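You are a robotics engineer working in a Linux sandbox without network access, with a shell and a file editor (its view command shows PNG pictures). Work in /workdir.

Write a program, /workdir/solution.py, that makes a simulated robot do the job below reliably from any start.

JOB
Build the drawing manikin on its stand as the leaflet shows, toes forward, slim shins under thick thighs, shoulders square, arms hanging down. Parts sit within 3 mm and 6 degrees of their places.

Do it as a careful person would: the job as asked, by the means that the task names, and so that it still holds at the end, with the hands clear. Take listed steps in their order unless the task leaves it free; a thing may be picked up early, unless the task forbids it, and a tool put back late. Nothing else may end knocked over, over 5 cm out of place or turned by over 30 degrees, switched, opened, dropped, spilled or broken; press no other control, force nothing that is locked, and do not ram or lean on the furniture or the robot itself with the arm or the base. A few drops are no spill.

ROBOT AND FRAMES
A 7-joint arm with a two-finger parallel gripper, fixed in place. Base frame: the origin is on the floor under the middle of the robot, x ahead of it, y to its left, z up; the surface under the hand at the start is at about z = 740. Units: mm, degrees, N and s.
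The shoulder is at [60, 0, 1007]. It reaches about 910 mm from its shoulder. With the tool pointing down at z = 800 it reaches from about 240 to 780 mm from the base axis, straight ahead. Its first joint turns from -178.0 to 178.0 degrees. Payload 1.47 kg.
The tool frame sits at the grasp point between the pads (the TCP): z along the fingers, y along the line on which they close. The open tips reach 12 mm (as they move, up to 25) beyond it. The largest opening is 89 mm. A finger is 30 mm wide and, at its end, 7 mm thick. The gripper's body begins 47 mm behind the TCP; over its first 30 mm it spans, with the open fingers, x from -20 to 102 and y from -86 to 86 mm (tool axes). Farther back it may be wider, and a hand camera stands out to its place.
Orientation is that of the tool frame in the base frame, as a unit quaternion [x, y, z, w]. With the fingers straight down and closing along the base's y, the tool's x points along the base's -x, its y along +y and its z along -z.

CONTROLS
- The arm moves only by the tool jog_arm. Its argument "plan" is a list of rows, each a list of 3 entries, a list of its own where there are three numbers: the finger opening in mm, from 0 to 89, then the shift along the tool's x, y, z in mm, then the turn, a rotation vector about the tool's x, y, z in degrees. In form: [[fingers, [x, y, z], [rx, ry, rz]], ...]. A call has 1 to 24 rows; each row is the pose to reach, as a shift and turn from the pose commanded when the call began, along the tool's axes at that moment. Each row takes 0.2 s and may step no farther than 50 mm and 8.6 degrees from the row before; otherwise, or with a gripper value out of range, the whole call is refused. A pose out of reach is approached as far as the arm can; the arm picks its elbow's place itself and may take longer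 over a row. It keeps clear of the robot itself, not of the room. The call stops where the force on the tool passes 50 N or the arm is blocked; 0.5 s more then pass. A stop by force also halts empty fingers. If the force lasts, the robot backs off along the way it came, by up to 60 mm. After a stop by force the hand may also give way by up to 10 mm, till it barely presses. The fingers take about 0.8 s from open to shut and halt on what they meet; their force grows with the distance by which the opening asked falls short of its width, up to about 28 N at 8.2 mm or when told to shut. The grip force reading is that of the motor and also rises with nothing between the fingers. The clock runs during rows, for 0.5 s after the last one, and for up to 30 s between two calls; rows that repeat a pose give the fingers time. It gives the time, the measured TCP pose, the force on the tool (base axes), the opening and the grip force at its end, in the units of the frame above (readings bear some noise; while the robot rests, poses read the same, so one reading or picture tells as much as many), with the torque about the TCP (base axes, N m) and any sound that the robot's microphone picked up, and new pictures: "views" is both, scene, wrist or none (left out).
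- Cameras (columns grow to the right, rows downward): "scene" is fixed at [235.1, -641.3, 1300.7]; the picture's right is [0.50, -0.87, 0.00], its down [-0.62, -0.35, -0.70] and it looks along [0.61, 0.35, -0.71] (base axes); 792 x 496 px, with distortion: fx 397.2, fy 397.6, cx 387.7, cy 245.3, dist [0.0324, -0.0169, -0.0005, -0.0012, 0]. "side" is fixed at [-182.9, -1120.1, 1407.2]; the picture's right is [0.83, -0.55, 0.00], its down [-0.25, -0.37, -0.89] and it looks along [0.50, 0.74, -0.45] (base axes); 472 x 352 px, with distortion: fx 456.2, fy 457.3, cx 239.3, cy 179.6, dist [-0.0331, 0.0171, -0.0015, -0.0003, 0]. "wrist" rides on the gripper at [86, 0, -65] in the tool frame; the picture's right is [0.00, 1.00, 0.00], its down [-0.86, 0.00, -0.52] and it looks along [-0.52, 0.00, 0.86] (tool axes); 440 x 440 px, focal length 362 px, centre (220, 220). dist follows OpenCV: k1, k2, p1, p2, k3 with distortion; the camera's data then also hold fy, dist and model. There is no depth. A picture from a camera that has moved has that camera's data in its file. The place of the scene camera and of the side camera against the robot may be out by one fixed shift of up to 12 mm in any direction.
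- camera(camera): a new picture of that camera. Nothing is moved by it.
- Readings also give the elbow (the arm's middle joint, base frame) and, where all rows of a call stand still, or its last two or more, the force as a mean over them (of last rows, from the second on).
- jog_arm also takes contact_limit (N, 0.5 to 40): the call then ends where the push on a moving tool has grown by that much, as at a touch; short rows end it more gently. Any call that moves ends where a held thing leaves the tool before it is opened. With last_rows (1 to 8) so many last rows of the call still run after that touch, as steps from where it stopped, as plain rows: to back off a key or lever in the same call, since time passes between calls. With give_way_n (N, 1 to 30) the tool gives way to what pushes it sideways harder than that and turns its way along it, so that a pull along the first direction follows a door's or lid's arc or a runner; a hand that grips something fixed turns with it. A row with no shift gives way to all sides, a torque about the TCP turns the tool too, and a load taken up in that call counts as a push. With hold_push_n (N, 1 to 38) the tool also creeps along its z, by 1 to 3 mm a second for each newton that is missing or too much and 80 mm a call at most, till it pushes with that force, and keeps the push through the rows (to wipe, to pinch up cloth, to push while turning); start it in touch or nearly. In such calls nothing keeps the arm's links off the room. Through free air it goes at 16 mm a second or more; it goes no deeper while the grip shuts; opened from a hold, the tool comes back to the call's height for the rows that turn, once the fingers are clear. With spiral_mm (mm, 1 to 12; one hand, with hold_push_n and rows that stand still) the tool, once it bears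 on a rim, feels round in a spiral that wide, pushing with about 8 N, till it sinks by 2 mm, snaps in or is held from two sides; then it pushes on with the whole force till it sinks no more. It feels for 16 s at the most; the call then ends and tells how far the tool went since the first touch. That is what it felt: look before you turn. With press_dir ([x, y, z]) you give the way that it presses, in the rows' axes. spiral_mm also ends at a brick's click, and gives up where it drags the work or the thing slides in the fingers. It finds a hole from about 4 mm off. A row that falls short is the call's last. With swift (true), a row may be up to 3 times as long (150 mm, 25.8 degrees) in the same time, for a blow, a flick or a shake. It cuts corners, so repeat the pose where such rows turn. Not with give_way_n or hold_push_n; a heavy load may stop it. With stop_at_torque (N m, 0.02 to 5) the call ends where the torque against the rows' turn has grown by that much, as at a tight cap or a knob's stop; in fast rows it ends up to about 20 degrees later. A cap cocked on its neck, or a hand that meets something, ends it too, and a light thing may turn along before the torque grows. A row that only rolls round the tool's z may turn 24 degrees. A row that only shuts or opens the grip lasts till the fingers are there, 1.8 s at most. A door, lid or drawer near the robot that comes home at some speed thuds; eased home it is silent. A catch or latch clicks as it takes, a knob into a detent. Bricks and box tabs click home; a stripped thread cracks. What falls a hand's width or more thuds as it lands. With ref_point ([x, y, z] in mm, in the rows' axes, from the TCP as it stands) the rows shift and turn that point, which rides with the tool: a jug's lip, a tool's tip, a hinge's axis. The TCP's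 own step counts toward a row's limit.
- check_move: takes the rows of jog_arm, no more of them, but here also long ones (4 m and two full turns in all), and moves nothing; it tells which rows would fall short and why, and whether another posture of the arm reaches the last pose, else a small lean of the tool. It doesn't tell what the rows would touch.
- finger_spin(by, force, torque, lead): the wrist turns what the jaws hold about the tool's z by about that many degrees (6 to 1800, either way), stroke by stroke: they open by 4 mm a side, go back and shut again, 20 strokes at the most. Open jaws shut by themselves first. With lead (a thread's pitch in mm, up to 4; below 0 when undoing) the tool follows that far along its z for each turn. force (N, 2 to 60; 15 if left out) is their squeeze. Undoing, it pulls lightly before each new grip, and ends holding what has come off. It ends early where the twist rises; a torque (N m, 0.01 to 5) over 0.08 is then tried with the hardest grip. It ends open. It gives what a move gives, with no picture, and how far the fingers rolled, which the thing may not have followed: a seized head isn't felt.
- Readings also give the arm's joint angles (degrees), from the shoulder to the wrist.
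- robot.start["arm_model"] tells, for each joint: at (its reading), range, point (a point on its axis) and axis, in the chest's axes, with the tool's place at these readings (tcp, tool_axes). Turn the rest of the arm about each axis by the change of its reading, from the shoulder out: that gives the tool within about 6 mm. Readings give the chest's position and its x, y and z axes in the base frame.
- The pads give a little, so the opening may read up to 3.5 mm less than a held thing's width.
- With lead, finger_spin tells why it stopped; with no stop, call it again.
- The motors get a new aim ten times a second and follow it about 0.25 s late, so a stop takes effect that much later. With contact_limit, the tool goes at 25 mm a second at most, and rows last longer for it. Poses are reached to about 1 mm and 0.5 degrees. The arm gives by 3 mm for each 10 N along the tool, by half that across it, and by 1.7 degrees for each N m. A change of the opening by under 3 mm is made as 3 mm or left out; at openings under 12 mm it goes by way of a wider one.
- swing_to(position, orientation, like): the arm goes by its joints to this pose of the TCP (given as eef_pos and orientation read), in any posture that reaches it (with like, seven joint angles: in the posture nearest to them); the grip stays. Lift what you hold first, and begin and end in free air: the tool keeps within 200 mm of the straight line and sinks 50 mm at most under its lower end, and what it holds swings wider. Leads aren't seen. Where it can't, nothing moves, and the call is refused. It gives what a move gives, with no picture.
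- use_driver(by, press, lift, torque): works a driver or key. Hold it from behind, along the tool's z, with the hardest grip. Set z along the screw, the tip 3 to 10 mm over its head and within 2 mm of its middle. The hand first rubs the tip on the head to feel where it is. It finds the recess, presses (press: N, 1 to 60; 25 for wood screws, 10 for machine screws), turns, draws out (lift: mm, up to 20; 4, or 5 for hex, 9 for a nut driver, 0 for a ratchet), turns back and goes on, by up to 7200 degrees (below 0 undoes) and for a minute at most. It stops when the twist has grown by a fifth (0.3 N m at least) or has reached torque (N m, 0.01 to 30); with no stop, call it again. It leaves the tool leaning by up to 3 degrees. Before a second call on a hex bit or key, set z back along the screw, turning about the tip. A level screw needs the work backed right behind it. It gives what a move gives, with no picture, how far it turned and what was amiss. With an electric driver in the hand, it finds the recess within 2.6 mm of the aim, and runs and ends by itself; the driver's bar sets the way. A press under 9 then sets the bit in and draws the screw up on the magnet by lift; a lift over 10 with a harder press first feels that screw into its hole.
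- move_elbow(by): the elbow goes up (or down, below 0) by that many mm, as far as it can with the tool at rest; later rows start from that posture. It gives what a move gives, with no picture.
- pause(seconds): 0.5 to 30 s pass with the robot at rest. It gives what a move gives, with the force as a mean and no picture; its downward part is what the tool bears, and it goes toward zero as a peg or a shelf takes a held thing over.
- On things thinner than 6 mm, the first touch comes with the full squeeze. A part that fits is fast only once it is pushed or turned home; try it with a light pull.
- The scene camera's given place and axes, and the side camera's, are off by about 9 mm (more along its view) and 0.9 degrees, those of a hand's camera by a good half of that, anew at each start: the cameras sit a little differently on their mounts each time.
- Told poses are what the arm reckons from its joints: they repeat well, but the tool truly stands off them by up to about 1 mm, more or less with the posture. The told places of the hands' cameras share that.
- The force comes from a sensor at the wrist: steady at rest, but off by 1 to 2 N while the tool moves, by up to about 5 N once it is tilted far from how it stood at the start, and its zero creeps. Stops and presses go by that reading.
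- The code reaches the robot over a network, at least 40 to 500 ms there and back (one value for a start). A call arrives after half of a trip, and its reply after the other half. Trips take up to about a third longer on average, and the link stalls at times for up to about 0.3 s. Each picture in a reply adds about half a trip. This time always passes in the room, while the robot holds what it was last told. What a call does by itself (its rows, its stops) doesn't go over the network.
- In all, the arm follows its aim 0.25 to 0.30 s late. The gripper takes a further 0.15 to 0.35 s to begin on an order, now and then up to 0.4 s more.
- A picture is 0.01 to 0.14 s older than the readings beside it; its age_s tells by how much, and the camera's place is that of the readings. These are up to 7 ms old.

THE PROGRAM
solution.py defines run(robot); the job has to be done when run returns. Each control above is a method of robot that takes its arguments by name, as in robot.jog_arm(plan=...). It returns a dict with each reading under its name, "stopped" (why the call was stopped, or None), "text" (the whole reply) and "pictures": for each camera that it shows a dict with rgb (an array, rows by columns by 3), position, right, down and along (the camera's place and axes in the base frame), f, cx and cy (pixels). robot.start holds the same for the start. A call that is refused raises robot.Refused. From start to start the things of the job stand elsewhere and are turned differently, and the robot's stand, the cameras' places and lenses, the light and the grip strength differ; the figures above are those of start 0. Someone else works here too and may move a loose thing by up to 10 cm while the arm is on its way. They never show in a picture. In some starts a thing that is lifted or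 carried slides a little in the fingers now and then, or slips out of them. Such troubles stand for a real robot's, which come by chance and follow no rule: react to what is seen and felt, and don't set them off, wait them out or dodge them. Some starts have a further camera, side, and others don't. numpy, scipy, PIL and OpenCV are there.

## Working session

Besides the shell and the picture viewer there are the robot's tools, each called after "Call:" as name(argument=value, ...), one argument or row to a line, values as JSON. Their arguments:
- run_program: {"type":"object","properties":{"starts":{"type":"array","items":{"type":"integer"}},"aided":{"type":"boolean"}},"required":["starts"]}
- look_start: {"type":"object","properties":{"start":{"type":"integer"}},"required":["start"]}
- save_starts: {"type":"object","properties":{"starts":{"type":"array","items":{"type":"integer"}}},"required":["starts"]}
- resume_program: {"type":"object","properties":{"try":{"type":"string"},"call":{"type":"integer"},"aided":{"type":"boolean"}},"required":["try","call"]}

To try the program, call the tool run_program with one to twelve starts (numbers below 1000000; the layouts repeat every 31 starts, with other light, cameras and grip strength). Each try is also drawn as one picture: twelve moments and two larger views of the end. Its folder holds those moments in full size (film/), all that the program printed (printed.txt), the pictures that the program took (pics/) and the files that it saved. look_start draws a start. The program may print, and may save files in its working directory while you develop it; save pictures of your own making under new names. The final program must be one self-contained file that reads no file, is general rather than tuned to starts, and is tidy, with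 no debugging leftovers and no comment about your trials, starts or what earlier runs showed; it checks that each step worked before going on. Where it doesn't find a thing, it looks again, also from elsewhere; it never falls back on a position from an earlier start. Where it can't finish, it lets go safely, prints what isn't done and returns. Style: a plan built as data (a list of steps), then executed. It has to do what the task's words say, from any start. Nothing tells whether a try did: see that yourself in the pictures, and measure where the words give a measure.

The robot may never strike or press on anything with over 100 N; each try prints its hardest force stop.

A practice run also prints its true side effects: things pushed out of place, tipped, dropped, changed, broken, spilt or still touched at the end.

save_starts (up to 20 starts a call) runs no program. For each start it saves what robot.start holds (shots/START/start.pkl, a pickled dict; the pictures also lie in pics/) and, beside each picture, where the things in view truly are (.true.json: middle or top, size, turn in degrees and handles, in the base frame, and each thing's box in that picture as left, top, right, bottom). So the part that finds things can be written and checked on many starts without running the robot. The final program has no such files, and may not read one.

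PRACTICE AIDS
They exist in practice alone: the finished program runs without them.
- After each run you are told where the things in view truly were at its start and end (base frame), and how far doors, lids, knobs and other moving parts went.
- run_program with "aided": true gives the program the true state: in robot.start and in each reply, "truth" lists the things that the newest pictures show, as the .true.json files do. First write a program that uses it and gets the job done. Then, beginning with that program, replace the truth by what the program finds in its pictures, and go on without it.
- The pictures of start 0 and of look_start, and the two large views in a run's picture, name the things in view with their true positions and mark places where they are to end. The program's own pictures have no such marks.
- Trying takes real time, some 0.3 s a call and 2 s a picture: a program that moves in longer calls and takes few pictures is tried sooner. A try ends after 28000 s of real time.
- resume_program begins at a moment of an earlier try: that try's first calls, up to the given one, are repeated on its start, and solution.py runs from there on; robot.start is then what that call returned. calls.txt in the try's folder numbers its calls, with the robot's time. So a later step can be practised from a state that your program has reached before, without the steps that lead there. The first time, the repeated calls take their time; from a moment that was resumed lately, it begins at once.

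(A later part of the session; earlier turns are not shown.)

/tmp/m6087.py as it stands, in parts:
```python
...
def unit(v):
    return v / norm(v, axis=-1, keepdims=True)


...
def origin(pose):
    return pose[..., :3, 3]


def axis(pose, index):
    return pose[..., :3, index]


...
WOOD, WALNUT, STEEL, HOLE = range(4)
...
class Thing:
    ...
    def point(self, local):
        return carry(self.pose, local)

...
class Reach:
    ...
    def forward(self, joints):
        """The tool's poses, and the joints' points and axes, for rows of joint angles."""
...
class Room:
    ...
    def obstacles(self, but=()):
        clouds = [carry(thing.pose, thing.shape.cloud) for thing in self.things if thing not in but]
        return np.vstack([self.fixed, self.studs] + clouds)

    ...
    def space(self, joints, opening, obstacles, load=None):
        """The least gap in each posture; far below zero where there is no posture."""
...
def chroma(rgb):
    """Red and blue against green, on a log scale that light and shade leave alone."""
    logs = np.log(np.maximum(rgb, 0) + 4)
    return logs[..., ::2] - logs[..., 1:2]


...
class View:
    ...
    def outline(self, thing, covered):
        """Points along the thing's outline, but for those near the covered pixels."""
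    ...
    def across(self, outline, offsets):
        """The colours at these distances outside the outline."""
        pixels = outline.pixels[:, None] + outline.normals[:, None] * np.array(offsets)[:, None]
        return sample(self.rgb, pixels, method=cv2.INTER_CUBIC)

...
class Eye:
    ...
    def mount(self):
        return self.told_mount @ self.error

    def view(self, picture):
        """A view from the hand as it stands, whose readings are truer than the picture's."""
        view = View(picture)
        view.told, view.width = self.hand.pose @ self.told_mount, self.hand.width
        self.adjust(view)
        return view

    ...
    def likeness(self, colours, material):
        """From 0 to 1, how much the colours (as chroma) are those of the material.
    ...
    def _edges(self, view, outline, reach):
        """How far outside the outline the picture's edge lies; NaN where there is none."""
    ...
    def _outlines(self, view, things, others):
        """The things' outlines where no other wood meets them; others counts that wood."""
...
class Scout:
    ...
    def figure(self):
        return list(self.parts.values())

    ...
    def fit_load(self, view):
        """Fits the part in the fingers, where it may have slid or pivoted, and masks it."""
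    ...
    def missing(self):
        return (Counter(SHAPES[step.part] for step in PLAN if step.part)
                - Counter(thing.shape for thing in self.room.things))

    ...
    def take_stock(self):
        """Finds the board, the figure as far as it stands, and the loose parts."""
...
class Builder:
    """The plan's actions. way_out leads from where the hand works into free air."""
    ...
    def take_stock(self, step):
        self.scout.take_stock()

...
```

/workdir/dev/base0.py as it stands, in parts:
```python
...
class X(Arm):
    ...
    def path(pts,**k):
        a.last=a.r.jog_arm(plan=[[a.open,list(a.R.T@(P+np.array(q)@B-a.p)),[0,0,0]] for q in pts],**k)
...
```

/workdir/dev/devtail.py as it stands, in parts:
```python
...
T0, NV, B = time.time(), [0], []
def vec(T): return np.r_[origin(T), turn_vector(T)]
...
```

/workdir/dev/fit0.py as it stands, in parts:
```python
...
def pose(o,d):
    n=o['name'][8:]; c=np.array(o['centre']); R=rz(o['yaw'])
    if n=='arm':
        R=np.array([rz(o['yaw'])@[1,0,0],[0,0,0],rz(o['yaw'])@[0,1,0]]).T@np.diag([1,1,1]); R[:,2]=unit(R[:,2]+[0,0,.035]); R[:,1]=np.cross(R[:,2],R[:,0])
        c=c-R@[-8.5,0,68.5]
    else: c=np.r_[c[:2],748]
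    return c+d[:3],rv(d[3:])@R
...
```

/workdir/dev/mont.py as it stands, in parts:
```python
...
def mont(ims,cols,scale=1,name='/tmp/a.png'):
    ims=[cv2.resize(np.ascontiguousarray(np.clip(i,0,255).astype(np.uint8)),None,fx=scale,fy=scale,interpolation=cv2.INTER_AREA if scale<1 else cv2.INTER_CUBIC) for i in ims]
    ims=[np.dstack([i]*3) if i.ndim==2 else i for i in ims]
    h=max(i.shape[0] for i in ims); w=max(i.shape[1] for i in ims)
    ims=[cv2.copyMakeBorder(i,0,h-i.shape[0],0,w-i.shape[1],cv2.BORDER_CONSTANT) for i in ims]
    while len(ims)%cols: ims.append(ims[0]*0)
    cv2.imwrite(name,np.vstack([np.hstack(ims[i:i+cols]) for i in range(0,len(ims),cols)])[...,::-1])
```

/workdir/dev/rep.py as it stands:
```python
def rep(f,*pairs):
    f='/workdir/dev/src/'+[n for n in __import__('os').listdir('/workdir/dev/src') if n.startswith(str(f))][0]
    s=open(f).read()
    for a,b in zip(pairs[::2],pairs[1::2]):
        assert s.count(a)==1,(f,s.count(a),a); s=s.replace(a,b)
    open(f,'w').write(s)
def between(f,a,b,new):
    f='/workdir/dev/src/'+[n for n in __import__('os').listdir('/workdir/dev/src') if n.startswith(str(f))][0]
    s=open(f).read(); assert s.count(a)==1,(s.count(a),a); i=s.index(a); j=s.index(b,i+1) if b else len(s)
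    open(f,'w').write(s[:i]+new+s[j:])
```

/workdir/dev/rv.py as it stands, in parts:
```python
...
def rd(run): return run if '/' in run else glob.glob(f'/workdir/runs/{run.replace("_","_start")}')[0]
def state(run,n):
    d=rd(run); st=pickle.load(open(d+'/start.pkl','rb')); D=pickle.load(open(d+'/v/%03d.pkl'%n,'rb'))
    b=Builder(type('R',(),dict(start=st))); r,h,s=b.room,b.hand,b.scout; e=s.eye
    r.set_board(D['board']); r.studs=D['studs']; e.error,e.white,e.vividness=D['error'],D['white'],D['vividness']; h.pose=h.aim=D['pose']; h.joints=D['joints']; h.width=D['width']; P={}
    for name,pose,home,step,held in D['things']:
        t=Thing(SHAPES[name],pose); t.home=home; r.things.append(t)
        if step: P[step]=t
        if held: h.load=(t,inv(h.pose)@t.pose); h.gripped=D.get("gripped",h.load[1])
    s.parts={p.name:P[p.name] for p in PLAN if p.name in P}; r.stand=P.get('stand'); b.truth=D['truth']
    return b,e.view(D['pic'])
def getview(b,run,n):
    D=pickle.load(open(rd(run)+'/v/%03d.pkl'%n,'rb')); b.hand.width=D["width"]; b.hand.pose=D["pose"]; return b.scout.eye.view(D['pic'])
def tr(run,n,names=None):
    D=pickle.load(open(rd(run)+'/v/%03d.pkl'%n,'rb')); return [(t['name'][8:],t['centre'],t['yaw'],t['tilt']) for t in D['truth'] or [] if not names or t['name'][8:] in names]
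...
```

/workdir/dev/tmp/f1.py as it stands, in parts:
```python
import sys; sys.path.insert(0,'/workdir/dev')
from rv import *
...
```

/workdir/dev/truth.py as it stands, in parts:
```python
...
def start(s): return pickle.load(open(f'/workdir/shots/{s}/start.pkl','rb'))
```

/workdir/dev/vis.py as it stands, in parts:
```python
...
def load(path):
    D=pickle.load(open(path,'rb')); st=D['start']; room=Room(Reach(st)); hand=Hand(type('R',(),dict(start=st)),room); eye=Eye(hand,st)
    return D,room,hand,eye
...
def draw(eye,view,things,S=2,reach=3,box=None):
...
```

View /tmp/a.png

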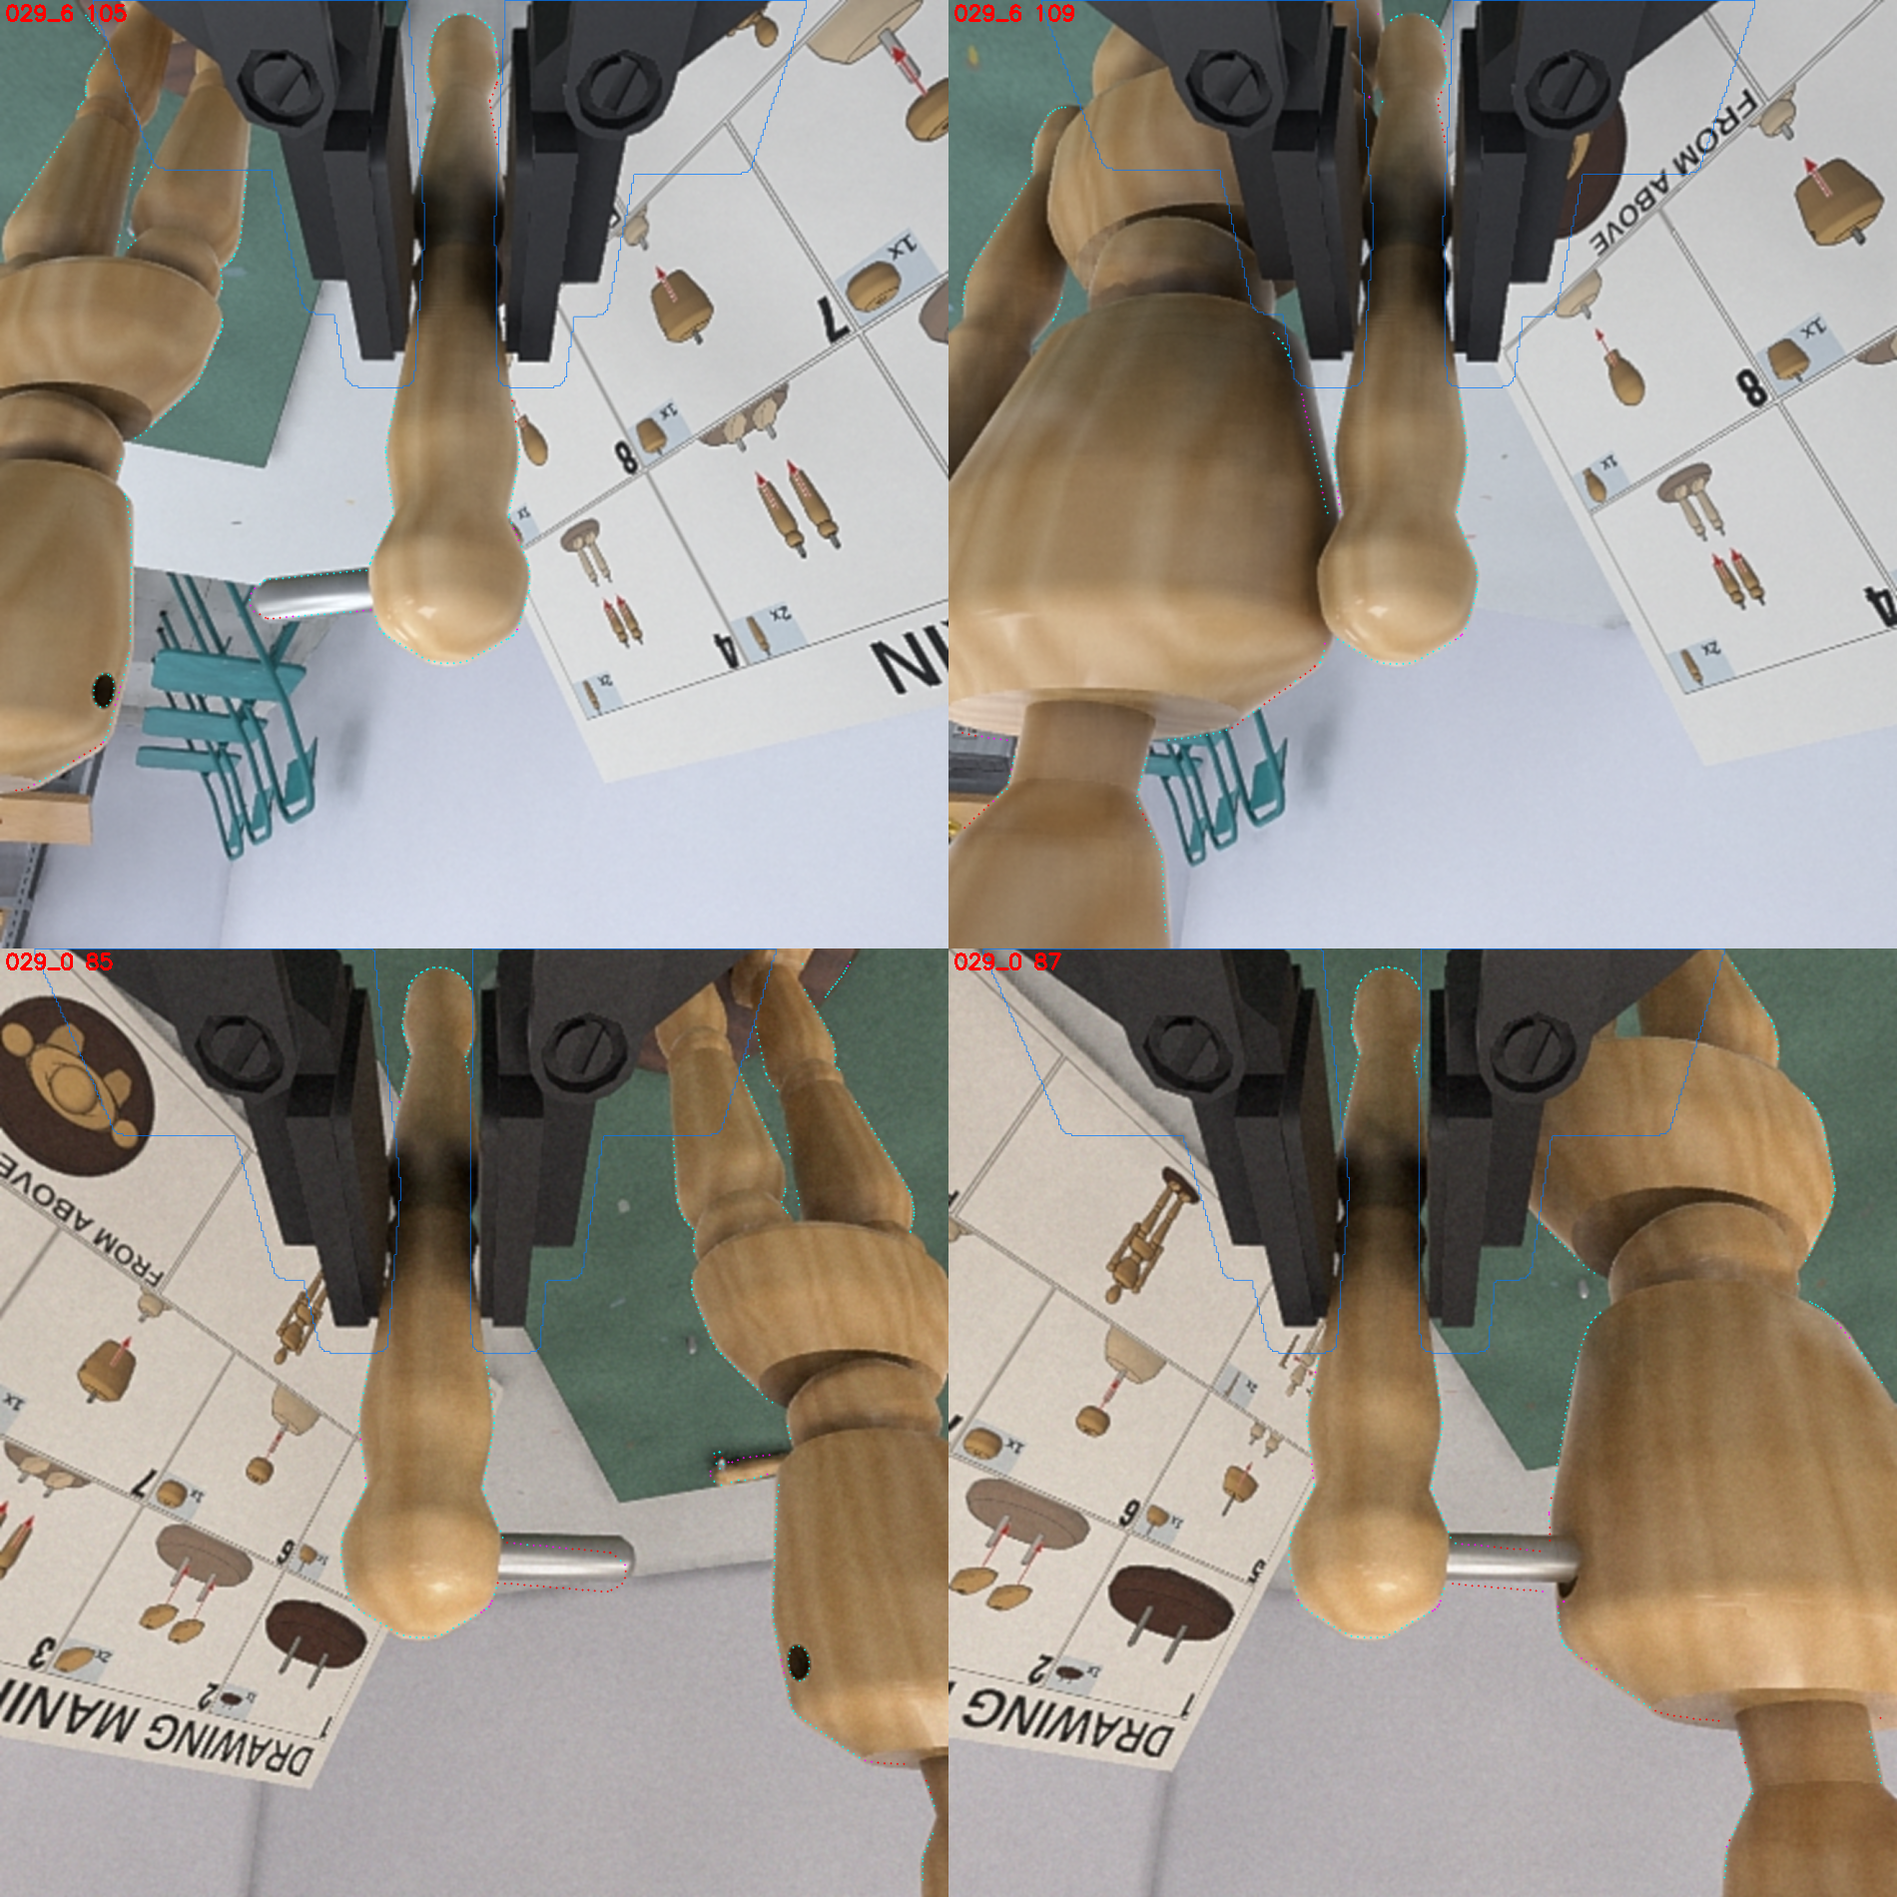

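```bash
cd /workdir/dev; cat > tmp/f2.py <<'E'
import sys; sys.path.insert(0,'/workdir/dev')
from rv import *
for run,n,qs in [('029_0',119,[[-56.5,-42,-1.8,140,4.2,88,-148.6],[-53.73,-49.36,-0.9,143.02,7.13,95.49,-144.72],[-50.96,-56.71,0,146.03,10.07,102.97,-140.84]]),('029_9',118,[[-62.7,-32.8,-2.1,135,-1,74.8,-157.9],[-69.8,-39.4,0,140.07,.73,78.4,-158.35]])]:
    b,v=state(run,n); print(run,list(b.scout.parts),origin(b.room.stand.pose),tr(run,n,['head','chest']))
    for q in qs:
        T,P,_=b.room.reach.forward(np.array([q],float)); T=T[0]; print(origin(T),axis(T,2),'cam',origin(T@b.scout.eye.mount()),'elbow',P[0,3],'wrist',P[0,5],b.room.space(np.array([q],float),89,b.room.obstacles()))
for run,ns in [('029_0',range(96,142)),('029_4',range(90,111)),('029_9',range(102,120))]:
    last=None
    for n in ns:
        D=pickle.load(open(rd(run)+'/v/%03d.pkl'%n,'rb')); t=tr(run,n,['head'])
        if t and (last is None or norm(np.subtract(t[0][1],last))>1.5): print(run,n,D['joints'],origin(D['pose']),t, len([x for x in D['things'] if x[3]])); last=t[0][1]
E
OMP_NUM_THREADS=1 python tmp/f2.py; cd ..; grep "patch\|filled" runs/029_start0/notes.txt | sed -n 12,50p | cut -c1-110
```

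```text
029_0 ['stand', 'left foot', 'right foot', 'left shin', 'right shin', 'left thigh', 'right thigh', 'hips', 'waist ball', 'chest'] [ 457.12 -174.79  749.  ] [('chest', [467.0, -160.0, 1024.0], 138.0, 5), ('head', [470.0, -156.0, 1075.0], 143.0, 5)]
[ 203.84 -196.23 1036.78] [ 0.02  0.14 -0.99] cam [ 194.78 -115.35 1119.62] elbow [ -28.09  130.1  1260.09] wrist [ 157.63 -166.46 1289.11] [99.]
[ 198.64 -139.78 1039.99] [ 0.02  0.21 -0.98] cam [ 189.85  -64.95 1128.36] elbow [ -52.    151.24 1237.91] wrist [ 149.68 -130.77 1293.39] [60.57]
[ 187.63  -85.76 1040.19] [-0.    0.27 -0.96] cam [ 179.57  -17.12 1133.52] elbow [ -76.15  167.89 1211.95] wrist [ 138.93  -97.38 1293.54] [19.85]
029_9 ['stand', 'left foot', 'right foot', 'left shin', 'right shin', 'left thigh', 'right thigh', 'hips', 'waist ball', 'chest'] [ 518.63 -140.14  749.  ] [('chest', [526.0, -128.0, 1025.0], -36.0, 4), ('head', [528.0, -125.0, 1075.0], -114.0, 4)]
[ 196.31 -295.62 1042.42] [ 0.03 -0.05 -1.  ] cam [ 192.04 -213.57 1097.35] elbow [   5.79  100.88 1281.71] wrist [ 157.13 -215.93 1285.01] [99.]
[ 161.41 -267.03 1033.92] [ 0.02 -0.01 -1.  ] cam [ 164.82 -187.02 1091.84] elbow [   9.85  136.38 1266.74] wrist [ 131.06 -192.91 1279.52] [99.]
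029_0 96 [ -56.5   46.3    2.5   81.    67.8  115.9 -131.7] [ 529.5 -252.9  979.9] [('head', [467.0, -159.0, 1075.0], 143.0, 4)] 11
029_0 97 [ 39.2   7.5   3.7  99.3   0.1  72.7 -48.2] [ 440.2  352.7 1019.4] [('head', [470.0, -156.0, 1075.0], 143.0, 5)] 11
029_4 90 [  26.5   44.3    2.5   85.2   77.1  105.2 -130.8] [403.1 471.9 979.7] [('head', [324.0, 403.0, 1075.0], -57.0, 6)] 11
029_4 91 [  29.7    3.   -10.2  103.2    0.4   74.  -115.2] [ 523.8  167.1 1028.9] [('head', [328.0, 398.0, 1074.0], -57.0, 8)] 11
029_4 97 [ 94.6  40.2   3.   49.4  -1.9  90.7 -57.9] [  -8.1  642.3 1029.1] [('head', [308.0, 430.0, 1075.0], -59.0, 1)] 11
029_9 102 [ -49.1   53.3    4.2   69.2   70.4  113.9 -125.8] [ 597.8 -213.4  979.6] [('head', [528.0, -125.0, 1075.0], -114.0, 4)] 11
 130  14 patch 54 thigh [584.04 -65.08 787.91] [ 0. -0.  1.] 1.02 1.00
 136  14 patch 52 shin [403.69  42.03 783.98] [-0. -0.  1.] 1.06 1.00
 144  14 patch 52 thigh [295.    28.84 787.92] [-0. -0.  1.] 1.02 1.00
 155  14 patch 52 arm [ 552.53 -445.39  757.72] [ 0.27  0.96 -0.01] 0.12 0.16
 161  14 patch 51 head [ 578.01 -288.1   778.63] [ 0. -0.  1.] 0.99 0.99
 165  14 patch 27 shin [ 330.42 -165.59  783.98] [ 0. -0.  1.] 1.06 1.00
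2070 110 filled left foot 0.98
2070 110 filled right foot 0.98
2070 110 filled left shin 0.99
2070 110 filled right shin 0.99
2070 110 filled left thigh 0.95
2070 110 filled right thigh 0.93
2070 110 filled hips 0.94
2070 110 filled waist ball 0.95
2070 110 filled chest 0.94
2070 110 filled head 0.57
2070 110 filled left arm 0.43
2070 110 filled right arm 0.17
2074 110 patch 289 arm [443.55 272.49 757.79] [0.27 0.96 0.03] 1.04 1.00
2076 110 patch 259 arm [330.76 -36.69 758.02] [ 0.23 -0.97  0.03] 1.03 1.00
2077 110 patch 13 head [ 715.4  -222.06  769.64] [ 0. -0.  1.] 0.33 0.33
2079 110 patch 7 head [ 715.38 -221.95  769.64] [ 0. -0.  1.] 0.34 0.34
2126 113 patch 13 head [ 724.2  -225.27  754.84] [ 0.97 -0.1   0.23] 0.13 0.25
2153 116 patch 7 head [ 712.7  -218.16  769.63] [ 0. -0.  1.] 0.29 0.29
2276 133 filled left foot 0.99
2276 133 filled right foot 0.99
2276 133 filled left shin 0.99
2276 133 filled right shin 0.99
2276 133 filled left thigh 0.95
2276 133 filled right thigh 0.91
2276 133 filled hips 0.92
2276 133 filled waist ball 0.92
2276 133 filled chest 0.92
2276 133 filled head 0.53
2277 133 filled left arm 0.47
2277 133 filled right arm 0.19
2281 133 patch 277 arm [330.91 -36.79 757.84] [ 0.24 -0.97  0.03] 1.03 1.00
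2282 133 patch 273 arm [443.33 271.81 757.89] [0.27 0.96 0.03] 1.03 1.00
2283 133 patch 7 head [ 716.1  -222.89  769.63] [ 0. -0.  1.] 0.37 0.37
```

View /workdir/runs/029_start0/film.png

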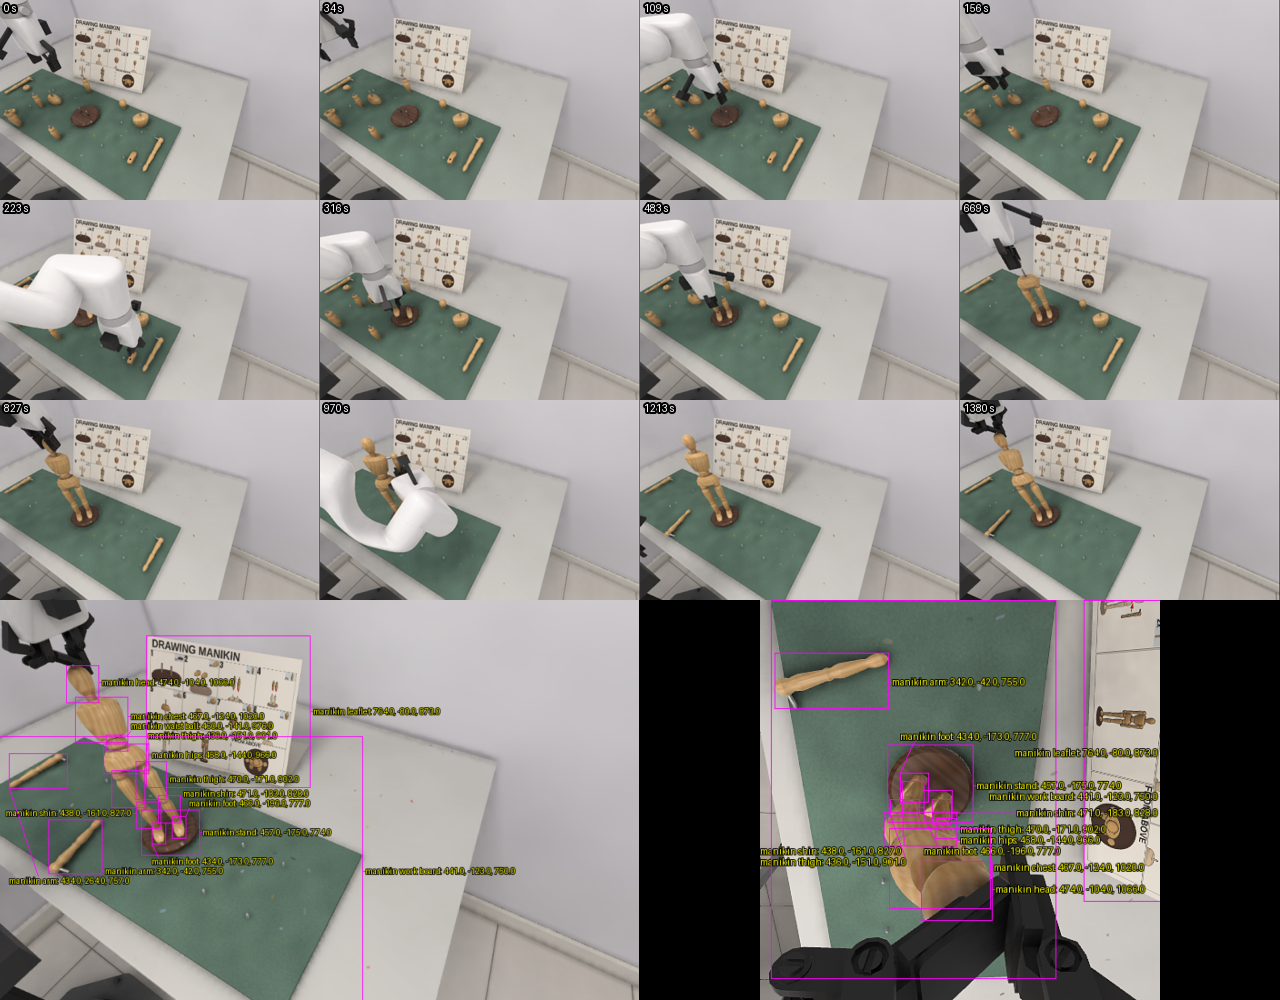

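```bash
cd /workdir/dev; cat > tmp/f1.py <<'E'
import sys; sys.path.insert(0,'/workdir/dev')
from rv import *
def prof(run,n,name,idx,home=True):
    b,v=state(run,n); s=b.scout; e=s.eye
    for t in s.figure()[1:]: t.pose=b.room.stand.pose@t.home
    t=s.parts[name] if name in s.parts else b.hand.load[0]
    o=v.outline(t,np.zeros((440,440),bool)); offs=np.arange(-18,7,1.5); c=v.across(o,offs); L=e.likeness(chroma(c),WOOD); B=np.log(c.sum(2)+30)
    for i in np.linspace(0,len(L)-1,idx).astype(int):
        print(np.int32(o.pixels[i]),'L',' '.join('%d'%min(9,x*10) for x in L[i]),' B',' '.join('%2d'%(10*(x-4)) for x in B[i]))
prof('029_6',109,'chest',22); print(); prof('029_6',105,'chest',10)
E
OMP_NUM_THREADS=1 python tmp/f1.py
```

```text
[390 283] L 9 9 9 8 9 9 9 9 9 9 9 9 9 4 0 0 5  B 17 17 17 17 17 17 17 17 17 18 18 17 18 19 18 19 19
[361 298] L 9 9 9 9 9 9 9 9 9 9 9 9 9 8 8 8 9  B 16 16 16 16 16 16 15 15 15 15 15 15 17 16 16 17 16
[329 302] L 9 9 9 9 9 9 9 9 9 9 9 9 9 9 6 3 1  B 13 14 14 14 14 13 13 14 14 13 13 13 15  9  9  9 10
[289 292] L 9 9 9 9 9 9 9 9 9 9 9 8 2 0 0 0 0  B 12 11 11 12 11 11 11 11 10 10 11 11 18 19 18 18 18
[388 285] L 9 9 9 9 9 9 9 9 9 9 9 9 9 1 0 0 4  B 17 17 17 17 17 17 17 17 17 18 18 18 17 18 18 19 20
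[431 227] L 9 9 9 9 9 9 9 9 9 9 8 6 6 9 9 9 9  B 20 20 19 19 19 19 20 19 19 19 20 21 19 11 11 12 12
[413 254] L 8 8 7 7 7 7 6 6 7 8 9 7 8 9 9 9 9  B 19 19 19 19 19 19 20 20 19 19 19 20 19 11 12 12 12
[266 243] L 9 9 9 9 9 9 8 6 5 4 4 4 2 2 1 1 2  B 13 13 13 12 12 12 12 13 14 15 17 18 22 24 24 24 24
[259 211] L 9 9 9 9 9 9 9 9 9 8 5 4 3 4 9 9 9  B 15 15 14 14 13 12 10 10 11 11 13 15 22 21 17 17 16
[257 181] L 9 9 9 9 9 9 9 9 9 9 9 9 9 9 9 9 9  B 14 12 11 10  9  7 17 17 18 19 19 20 21 21 21 21 20
[265 131] L 9 9 9 8 9 9 9 8 7 6 4 4 2 1 1 1 1  B 20 21 21 21 21 21 20 20 21 21 22 22 22 22 22 23 22
[286 116] L 9 9 9 9 8 8 7 8 7 6 4 4 2 1 1 1 1  B 21 20 20 21 21 21 21 21 20 21 21 23 22 22 22 22 22
[315  99] L 8 5 5 5 5 5 5 4 4 5 5 1 0 0 0 0 1  B 21 21 20 21 20 20 20 20 20 20 20 21 19 19 19 21 23
[348  95] L 9 9 9 9 9 9 9 9 8 6 7 6 4 4 3 4 4  B 17 17 17 15 15 15 16 16 17 17 17 18 18 19 19 20 20
[408  96] L 4 5 5 4 5 5 4 5 5 5 5 5 4 4 4 4 4  B 23 23 24 23 23 23 24 23 23 24 24 21 15 15 17 20 19
[394  65] L 9 9 9 9 9 9 9 9 9 9 9 9 9 9 9 9 9  B 17 17 17 17 17 17 17 17 17 17 17 17 17 17 18 18 18
[386  97] L 9 8 9 9 9 9 9 9 9 9 9 9 9 9 9 9 9  B 19 18 19 18 19 19 18 19 19 18 18 19 19 19 19 19 19
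[362 105] L 9 9 9 9 9 9 9 8 8 8 8 9 9 9 9 9 9  B 19 19 19 18 18 18 18 18 18 18 18 17 17 16 16 15 15
[367  74] L 9 9 9 9 9 9 9 9 9 9 9 9 9 9 9 9 9  B 18 18 18 18 18 18 18 18 18 18 17 17 17 17 17 17 17
[382  49] L 9 9 9 9 9 9 9 9 9 9 9 9 9 9 9 9 9  B 18 17 17 17 17 17 17 17 17 17 17 17 18 18 18 19 19
[259 163] L 9 9 9 9 9 9 9 9 9 9 9 9 9 9 9 9 9  B 16 14 13 12 12 12 13 20 19 19 19 20 21 21 22 22 22
[261 176] L 9 9 9 9 9 9 9 9 9 9 9 9 9 9 9 9 9  B 15 14 14 13 12 12 11 18 19 18 18 19 19 20 20 21 21

[430 225] L 9 9 9 9 9 9 9 9 9 9 9 9 9 9 6 7 7  B 17 17 17 17 17 17 16 17 17 17 16 17 18 13 14 15 16
[401 221] L 9 9 9 9 9 9 9 9 9 9 9 9 9 9 9 9 9  B 17 18 18 18 18 18 18 18 18 18 18 17 18 11  9 11 13
[382 210] L 9 9 9 9 9 9 9 9 9 9 9 9 6 3 2 1 2  B 19 19 19 19 19 19 19 18 18 18 18 19 19 24 25 25 25
[378 183] L 9 9 9 9 9 9 9 9 9 9 8 7 5 3 2 1 2  B 18 18 18 19 19 19 19 20 20 20 20 20 22 24 25 25 25
[379 153] L 9 9 9 9 9 9 9 9 9 9 9 8 6 5 2 2 2  B 19 18 18 18 19 19 19 19 19 20 20 20 21 22 20 21 21
[382 122] L 9 9 9 9 9 9 9 9 9 9 8 7 5 4 2 2 2  B 19 19 19 19 19  7  5  6  6 10 20 21 21 22 22 22 22
[391  93] L 9 9 9 9 8 8 9 9 8 7 6 5 4 2 2 1 1  B 19 19 20 20 21 21 21 20 20 21 22 22 21 20 22 22 22
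[412  79] L 9 9 9 9 9 9 8 8 8 8 7 5 4 2 1 1 2  B 22 22 21 20 21 21 21 21 20 21 21 22 22 13 17 16 15
[387 119] L 9 9 9 9 9 9 9 9 9 9 9 9 9 9 5 4 4  B 19 19 19 19 19 19 17  2  2  3  4  4  3 13 21 21 23
[392 126] L 9 8 8 9 9 9 9 9 9 9 9 9 9 9 9 9 9  B 20 21 17  2  4  4  3  2  3  5  4  0 15 20 19 19 19
```

```bash
cd /workdir/dev; ls -t . tmp | head -70 | tr '\n' ' '; ls ../runs | tr '\n' ' '; du -sh ../runs; df -h /workdir | tail -1; sed -n 1,40p tmp/t1.py
```

```text
.: tail2.py resume.py tmp rv.py devtail.py vis.py build.py src lay.py shapes_out.json refit.py shapes.json rep.py mont.py NOTES.md base0.py crop.py sheet.py exp0.py run1.py fit0.pkl feat0.py fit0.py shape0.py kin0.py lib0.py truth.py up.py  tmp: f1.py f2.py e1.py b1.py t3.py t2.py t7.py t6.py t5.py t4.py lay2.py lay.py t1.py init3.pkl init21.pkl init13.pkl init1.pkl init9.pkl init8.pkl init30.pkl init4.pkl init.py survey.py 003_start4 005_start0 006_start0 007_start0 008_start0 009_start0 010_start0 011_start0 012_start0 013_start0 014_start0 015_start0 016_start0 017_start0 018_start0 019_start0 019_start4 020_start1 020_start13 020_start21 020_start3 020_start30 020_start4 020_start8 020_start9 021_start0 022_start0 022_start2 023_start0 023_start2 023_start5 023_start6 024_start5 025_start0 026_start0 026_start2 026_start5 026_start6 027_start0 028_start0 029_start0 029_start2 029_start4 029_start5 029_start6 029_start9 2.2G	../runs
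/dev/vda        252G  3.9G   78G   5% /
import sys; sys.path.insert(0,'/workdir/dev')
from vis import *
for s in map(int,sys.argv[1:]):
    D,room,hand,eye=load(f'/workdir/runs/020_start{s}/log.pkl'); L=D['log']; T=truths(L[:10]); t0=time.time()
    room.set_board(eye.find_board([View(p) for n,p in D['start']['pictures'].items() if n!='side'],shift(450,0,749),np.array([900,900]),10,range(0,180,2)))
    b0=room.board
    V=[eye.view(l['pic']) for l in L if l['tag']=='survey']; eye.learn_colours(V)
    fp=eye.footprints(V,WALNUT); stand=Thing(SHAPES['stand'],shift(*fp[0].mean(0)[:2],749)); room.things=[stand]
    V2=[eye.view(l['pic']) for l in L if l['tag']=='stand' and norm(l['pic']['position']-stand.centre())>200]; V=V+V2; eye.fit(V,[eye.freedom(stand)],WIDE,calibrate=True); eye.spin(V2,[stand],range(0,180,3)); eye.fit(V,[eye.freedom(stand)],FINE,calibrate=True); print('stand yaw',wrap(heading(axis(stand.pose,0))-[t for t in T if t['name']=='stand'][0]['yaw'],180).round(1),np.r_[origin(E:=inv(pickle.load(open(f'/workdir/dev/tmp/init{s}.pkl','rb'))[0])@eye.error),turn_vector(E)]); e0=np.r_[origin(eye.error),turn_vector(eye.error)]
    [eye.adjust(v) for v in V]
    room.set_board(eye.find_board(V,room.board,np.array([600,300]),2.5,np.arange(-5,5.1,.5))); eye.learn_colours(V)
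    b=[t for t in T if t['name']=='work board']
    print(s,[len(f) for f in fp]) or 0 and print(s,'board',origin(b0),origin(room.board),heading(axis(room.board,0)),b and (b[0]['centre'],b[0]['yaw']),'white',eye.white,eye.vividness,[len(f) for f in fp],'err',e0,round(time.time()-t0,1))
    fp=eye.footprints(V,WOOD); print([len(f) for f in fp])
    for f in fp:
        t=eye.identify(V,f.mean(0),list(SHAPES.values())[1:]); room.things.append(t); c=t.point((t.shape.points.min(0)+t.shape.points.max(0))/2); g=min(T,key=lambda g:norm(g['centre']-c))
        if g['name']!=t.shape.name or norm(g['centre']-c)>4.5 or t.match<.8 or '-v' in os.environ: mont([draw(eye,v,[t],4,2,400) for v in V if v.shows(t.centre(),10)],4,name=f'/tmp/b{s}{g["name"][:2]}.png'); print('  ',t.shape.name,g['name'],c-g['centre'],t.up(),g['tilt'],round(t.match,2),t.seen,round(wrap(heading(axis(t.pose,0))-g['yaw'])))
    room.things=[t for t in room.things if t.match>.6 or t is stand]; S=eye.find_studs(V).reshape(-1,8,3).mean(1); print(round(time.time()-t0,1),'studs',sorted(np.int32(carry(inv(room.board),S)[:,:2].round()).tolist()))
    continue
    mont([draw(eye,V[i],room.things) for i in (1,3,6,8)],2)
```

```bash
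cd /workdir/dev; cat > bench.py <<'E'
import sys; sys.path.insert(0,'/workdir/dev')
from rv import *
import collections
vis.note=lambda *a:None
def mid(t): return t.point(t.shape.box[0].mean(0))
def err(t,T):
    c=[np.array(g['centre']) for g in T if g['name'][8:]==t.shape.name]
    return min((mid(t)-x for x in c),key=norm) if c else np.full(3,np.nan)
def stock(run):
    d=rd(run); st=pickle.load(open(d+'/start.pkl','rb')); b=Builder(type('R',(),dict(start=st))); s=b.scout; n=[0]; T=list(st['truth'])
    def looks(point,bearings,*a):
        out=[]
        for _ in bearings:
            if n[0]<14: n[0]+=1; out.append(getview(b,run,n[0])); T.extend(pickle.load(open(d+'/v/%03d.pkl'%n[0],'rb'))['truth'])
        return out
    s.looks=looks; t0=time.time(); s.take_stock()
    print(run,'missing',[x.name for x in s.missing()],'err %.2f'%np.mean([norm(err(t,T)[:2]) for t in b.room.things]),'max %.1f'%max(norm(err(t,T)[:2]) for t in b.room.things),'match %.2f min %.2f'%(np.mean([t.match for t in b.room.things]),min(t.match for t in b.room.things)),vec(s.eye.error),'%.0fs'%(time.time()-t0),flush=True)
def loads(runs,step=1):
    R=collections.defaultdict(list)
    for run in runs:
        for f in sorted(glob.glob(rd(run)+'/v/*.pkl'))[14::step]:
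            n=int(f[-7:-4]); D=pickle.load(open(f,'rb'))
            if not any(t[4] for t in D['things']): continue
            b,v=state(run,n); t=b.hand.load[0]; b.scout.fit_load(v); e=err(t,b.truth)@b.hand.pose[:3,:3]
            R[t.shape.name].append([t.match,t.marks,*e,*vec(b.hand.load[1]@inv(b.hand.gripped))[3:]])
    for k,r in R.items(): r=np.array(r); print('%-10s'%k,len(r),'mean',np.nanmean(r,0),'sd',np.nanstd(r,0),'low',(r[:,0]<.7).sum())
if __name__=='__main__':
    runs=['029_0','029_2','029_4','029_5','029_6','029_9']
    if 's' in sys.argv[1]:
        for r in runs: stock(r)
    if 'l' in sys.argv[1]: loads(runs,2)
E
export OMP_NUM_THREADS=1; python bench.py s > /tmp/s.txt 2>&1 & python bench.py l > /tmp/l.txt 2>&1; wait; cat /tmp/s.txt /tmp/l.txt
```

```text
029_0 missing [] err 0.36 max 0.9 match 1.00 min 0.98 [-6.16  0.39 -7.77 -0.81 -0.18  0.09] 35s
029_2 missing [] err 0.49 max 0.9 match 0.99 min 0.96 [-7.    1.2   0.05  0.11  0.11  0.31] 36s
029_4 missing [] err 0.43 max 1.1 match 0.99 min 0.91 [ 1.51 -1.57  0.51  0.15  0.51  0.04] 40s
029_5 missing [] err 0.80 max 1.4 match 0.99 min 0.97 [-0.62  4.18  7.31 -0.23 -0.   -0.54] 32s
029_6 missing [] err 0.44 max 0.7 match 1.00 min 0.98 [ -4.69  -3.2  -10.44  -0.25   0.12  -0.53] 46s
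029_9 missing [] err 0.62 max 1.1 match 0.99 min 0.95 [ 2.95  3.55  8.89  0.78 -0.75 -0.63] 36s
foot       26 mean [ 0.84  0.53  0.13  0.06 -0.44 -0.03  0.19 -0.21] sd [0.12 0.14 1.08 0.48 1.27 0.29 0.92 0.51] low 3
shin       23 mean [ 0.75  0.29  0.33 -0.15  0.14  0.09  1.35  0.01] sd [0.19 0.3  0.39 0.46 0.27 0.66 6.21 0.28] low 5
thigh      22 mean [ 0.82  0.36  0.21 -0.08  0.21 -0.09  0.08  0.05] sd [0.12 0.2  0.3  0.42 0.24 0.32 0.13 0.19] low 3
hips       10 mean [ 0.78  0.45 -0.24 -0.21  0.54  0.07 -0.36  0.22] sd [0.1  0.25 0.51 0.49 0.32 0.24 0.27 0.3 ] low 2
waist ball 7 mean [ 0.85  0.65 -0.31 -0.04  0.21 -0.13 -0.2   0.21] sd [0.09 0.02 0.47 0.44 0.23 0.2  0.2  0.23] low 1
chest      10 mean [ 0.72  0.49  0.37 -0.14  0.14  0.01  0.26  0.22] sd [0.11 0.25 0.34 0.4  0.43 0.19 0.24 0.35] low 3
head       12 mean [ 0.69  0.   -0.25 -0.24  0.39  0.25 -0.06 -0.07] sd [0.16 0.   0.67 0.47 0.45 0.35 0.22 0.4 ] low 6
arm        45 mean [ 0.96 -0.36  0.03  0.16  0.92 -0.08 -0.58  0.03] sd [0.03 0.3  0.32 0.33 1.23 0.87 0.38 0.24] low 0
```

```bash
cd /workdir/dev; cp -r src src_029; cat > tmp/e1.py <<'E'
import sys; sys.path.insert(0,'/workdir/dev')
from rep import *
between(3,"    def _edges(","    def _outlines(",'''    def _edges(self, view, outline, reach):
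        """How far outside the outline the picture's edge lies; NaN where there is none.

        An edge is the sharpest change of colour that has the material just inside it.
        """
        offsets = np.arange(-reach - 7, reach + 3.1, 0.5)
        colours, rows = view.across(outline, offsets), np.arange(len(outline.pixels))
        tints = np.dstack([chroma(colours), 0.4 * np.log(np.maximum(colours.sum(2), 0) + 30)])
        kinds = outline.materials[:, None]
        inside = np.select([kinds == WOOD, kinds == WALNUT],
                           [self.likeness(tints[..., :2], kind) for kind in (WOOD, WALNUT)], -3 * tints[..., 2])
        drop = np.max([inside[:, start:start - 20] for start in (0, 3, 6, 9)], axis=0) - inside[:, 19:-1]
        drop = np.where(kinds == STEEL, reach <= 5, drop)
        sharpness = norm(gaussian_filter1d(tints, 1.5, axis=1, order=1), axis=2)[:, 14:-6]
        best = (sharpness * np.clip(drop, 0, 0.5) * np.exp(-0.5 * (offsets[14:-6] / reach) ** 2)).argmax(1)
        found = (drop[rows, best] > 0.35) & (sharpness[rows, best] > 0.018)
        window = colours[rows[:, None], best[:, None] + np.arange(8, 21)]
        inner, outer = window[:, 1:3].mean(1), window[:, -3:-1].mean(1)
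        step, shade = inner - outer, unit(outer + 1)
        weight = step - 0.8 * (step * shade).sum(1, keepdims=True) * shade
        share = ((window - outer[:, None]) * weight[:, None]).sum(2)
        share /= (step * weight).sum(1, keepdims=True) + 1e-6
        return np.where(found, offsets[best + 14] - 2.25 + share[:, 2:-2].sum(1) / 2, np.nan)

''')
E
python tmp/e1.py; export OMP_NUM_THREADS=1; python bench.py s > /tmp/s.txt 2>&1 & python bench.py l > /tmp/l.txt 2>&1; wait; cat /tmp/s.txt /tmp/l.txt
```

```text
029_0 missing [] err 0.37 max 1.0 match 1.00 min 0.98 [-6.16  0.41 -7.84 -0.81 -0.18  0.09] 35s
029_2 missing [] err 0.49 max 1.0 match 0.99 min 0.97 [-7.05  1.22 -0.04  0.11  0.12  0.32] 37s
029_4 missing [] err 0.42 max 1.0 match 1.00 min 0.99 [ 1.48 -1.48  0.38  0.16  0.52  0.05] 34s
029_5 missing [] err 0.81 max 1.5 match 0.99 min 0.98 [-0.64  4.21  7.24 -0.23  0.   -0.54] 28s
029_6 missing [] err 0.43 max 0.6 match 1.00 min 0.98 [ -4.72  -3.17 -10.51  -0.25   0.13  -0.53] 49s
029_9 missing [] err 0.63 max 1.1 match 1.00 min 0.97 [ 2.97  3.56  8.8   0.78 -0.75 -0.63] 40s
foot       26 mean [ 0.91  0.6   0.1   0.06 -0.43 -0.02  0.54 -0.23] sd [0.07 0.11 0.95 0.48 1.12 0.31 1.36 0.51] low 0
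shin       23 mean [ 0.83  0.41  0.04 -0.19  0.26  0.12  1.44 -0.08] sd [0.16 0.31 3.21 0.46 0.59 0.68 8.85 0.32] low 3
thigh      22 mean [ 0.86  0.51  0.24 -0.08  0.2  -0.1   0.08  0.07] sd [0.09 0.16 0.31 0.43 0.23 0.32 0.15 0.21] low 1
hips       10 mean [ 0.85  0.71 -0.16 -0.2   0.41  0.03 -0.31  0.12] sd [0.12 0.1  0.5  0.5  0.22 0.19 0.29 0.25] low 1
waist ball 7 mean [ 0.95  0.65 -0.29 -0.06  0.23 -0.02 -0.12  0.21] sd [0.06 0.02 0.44 0.43 0.2  0.13 0.15 0.37] low 0
chest      10 mean [ 0.79  0.61  0.43 -0.16  0.11 -0.04  0.31  0.28] sd [0.1  0.21 0.32 0.36 0.39 0.2  0.23 0.35] low 2
head       12 mean [ 0.89  0.   -0.17 -0.25  0.26  0.19 -0.02  0.03] sd [0.08 0.   0.62 0.46 0.48 0.31 0.09 0.44] low 1
arm        45 mean [ 0.99 -0.3   0.14  0.18  0.87 -0.3  -0.57 -0.  ] sd [0.01 0.28 0.31 0.32 1.25 0.87 0.36 0.24] low 0
```

```bash
cd /workdir/dev; cat > tmp/f1.py <<'E'
import sys; sys.path.insert(0,'/workdir/dev')
from bench import *
R=[]
for run in ['029_0','029_2','029_4','029_5','029_6','029_9']:
    for f in sorted(glob.glob(rd(run)+'/v/*.pkl'))[14::2]:
        n=int(f[-7:-4]); D=pickle.load(open(f,'rb'))
        if not any(t[4] and t[0] in('shin','chest','head','hips','thigh') for t in D['things']): continue
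        b,v=state(run,n); t=b.hand.load[0]; bl=v.blocked.copy(); b.scout.fit_load(v); v.blocked=bl; e=err(t,b.truth)@b.hand.pose[:3,:3]
        if t.match<.72 or norm(e)>2:
            im=np.ascontiguousarray(draw(b.scout.eye,v,[t],S=2,box=500)); cv2.putText(im,f'{run} {n} {t.match:.2f}',(5,20),0,.7,(255,0,0),2); R.append(im); print(run,n,t.shape.name,e,t.match,t.seen)
mont(R[:12],4)
E
OMP_NUM_THREADS=1 python tmp/f1.py
```

```text
029_0 81 head [ 0.55 -0.39  0.01] 0.6666666666666666 60.0
029_4 61 hips [-0.61  0.31  0.54] 0.7184466019417476 103.0
029_4 73 chest [ 0.4  -0.39  0.37] 0.5384615384615384 39.0
029_5 39 shin [0.61 0.43 0.11] 0.6111111111111112 36.0
029_6 49 shin [-0.22 -0.25 -0.22] 0.25 17.0
029_6 55 shin [ 6.82 -0.89  0.5 ] 0.782608695652174 23.0
029_6 59 shin [-0.44 -0.86  0.5 ] 0.6153846153846154 26.0
029_6 77 hips [0.05 0.27 0.73] 0.5897435897435898 78.0
029_6 87 chest [ 0.35  0.03 -0.2 ] 0.6909090909090909 110.0
029_9 51 shin [-13.59  -0.47   2.67] 0.8095238095238095 21.0
029_9 63 thigh [ 0.05  0.51 -0.17] 0.6 16.0
```

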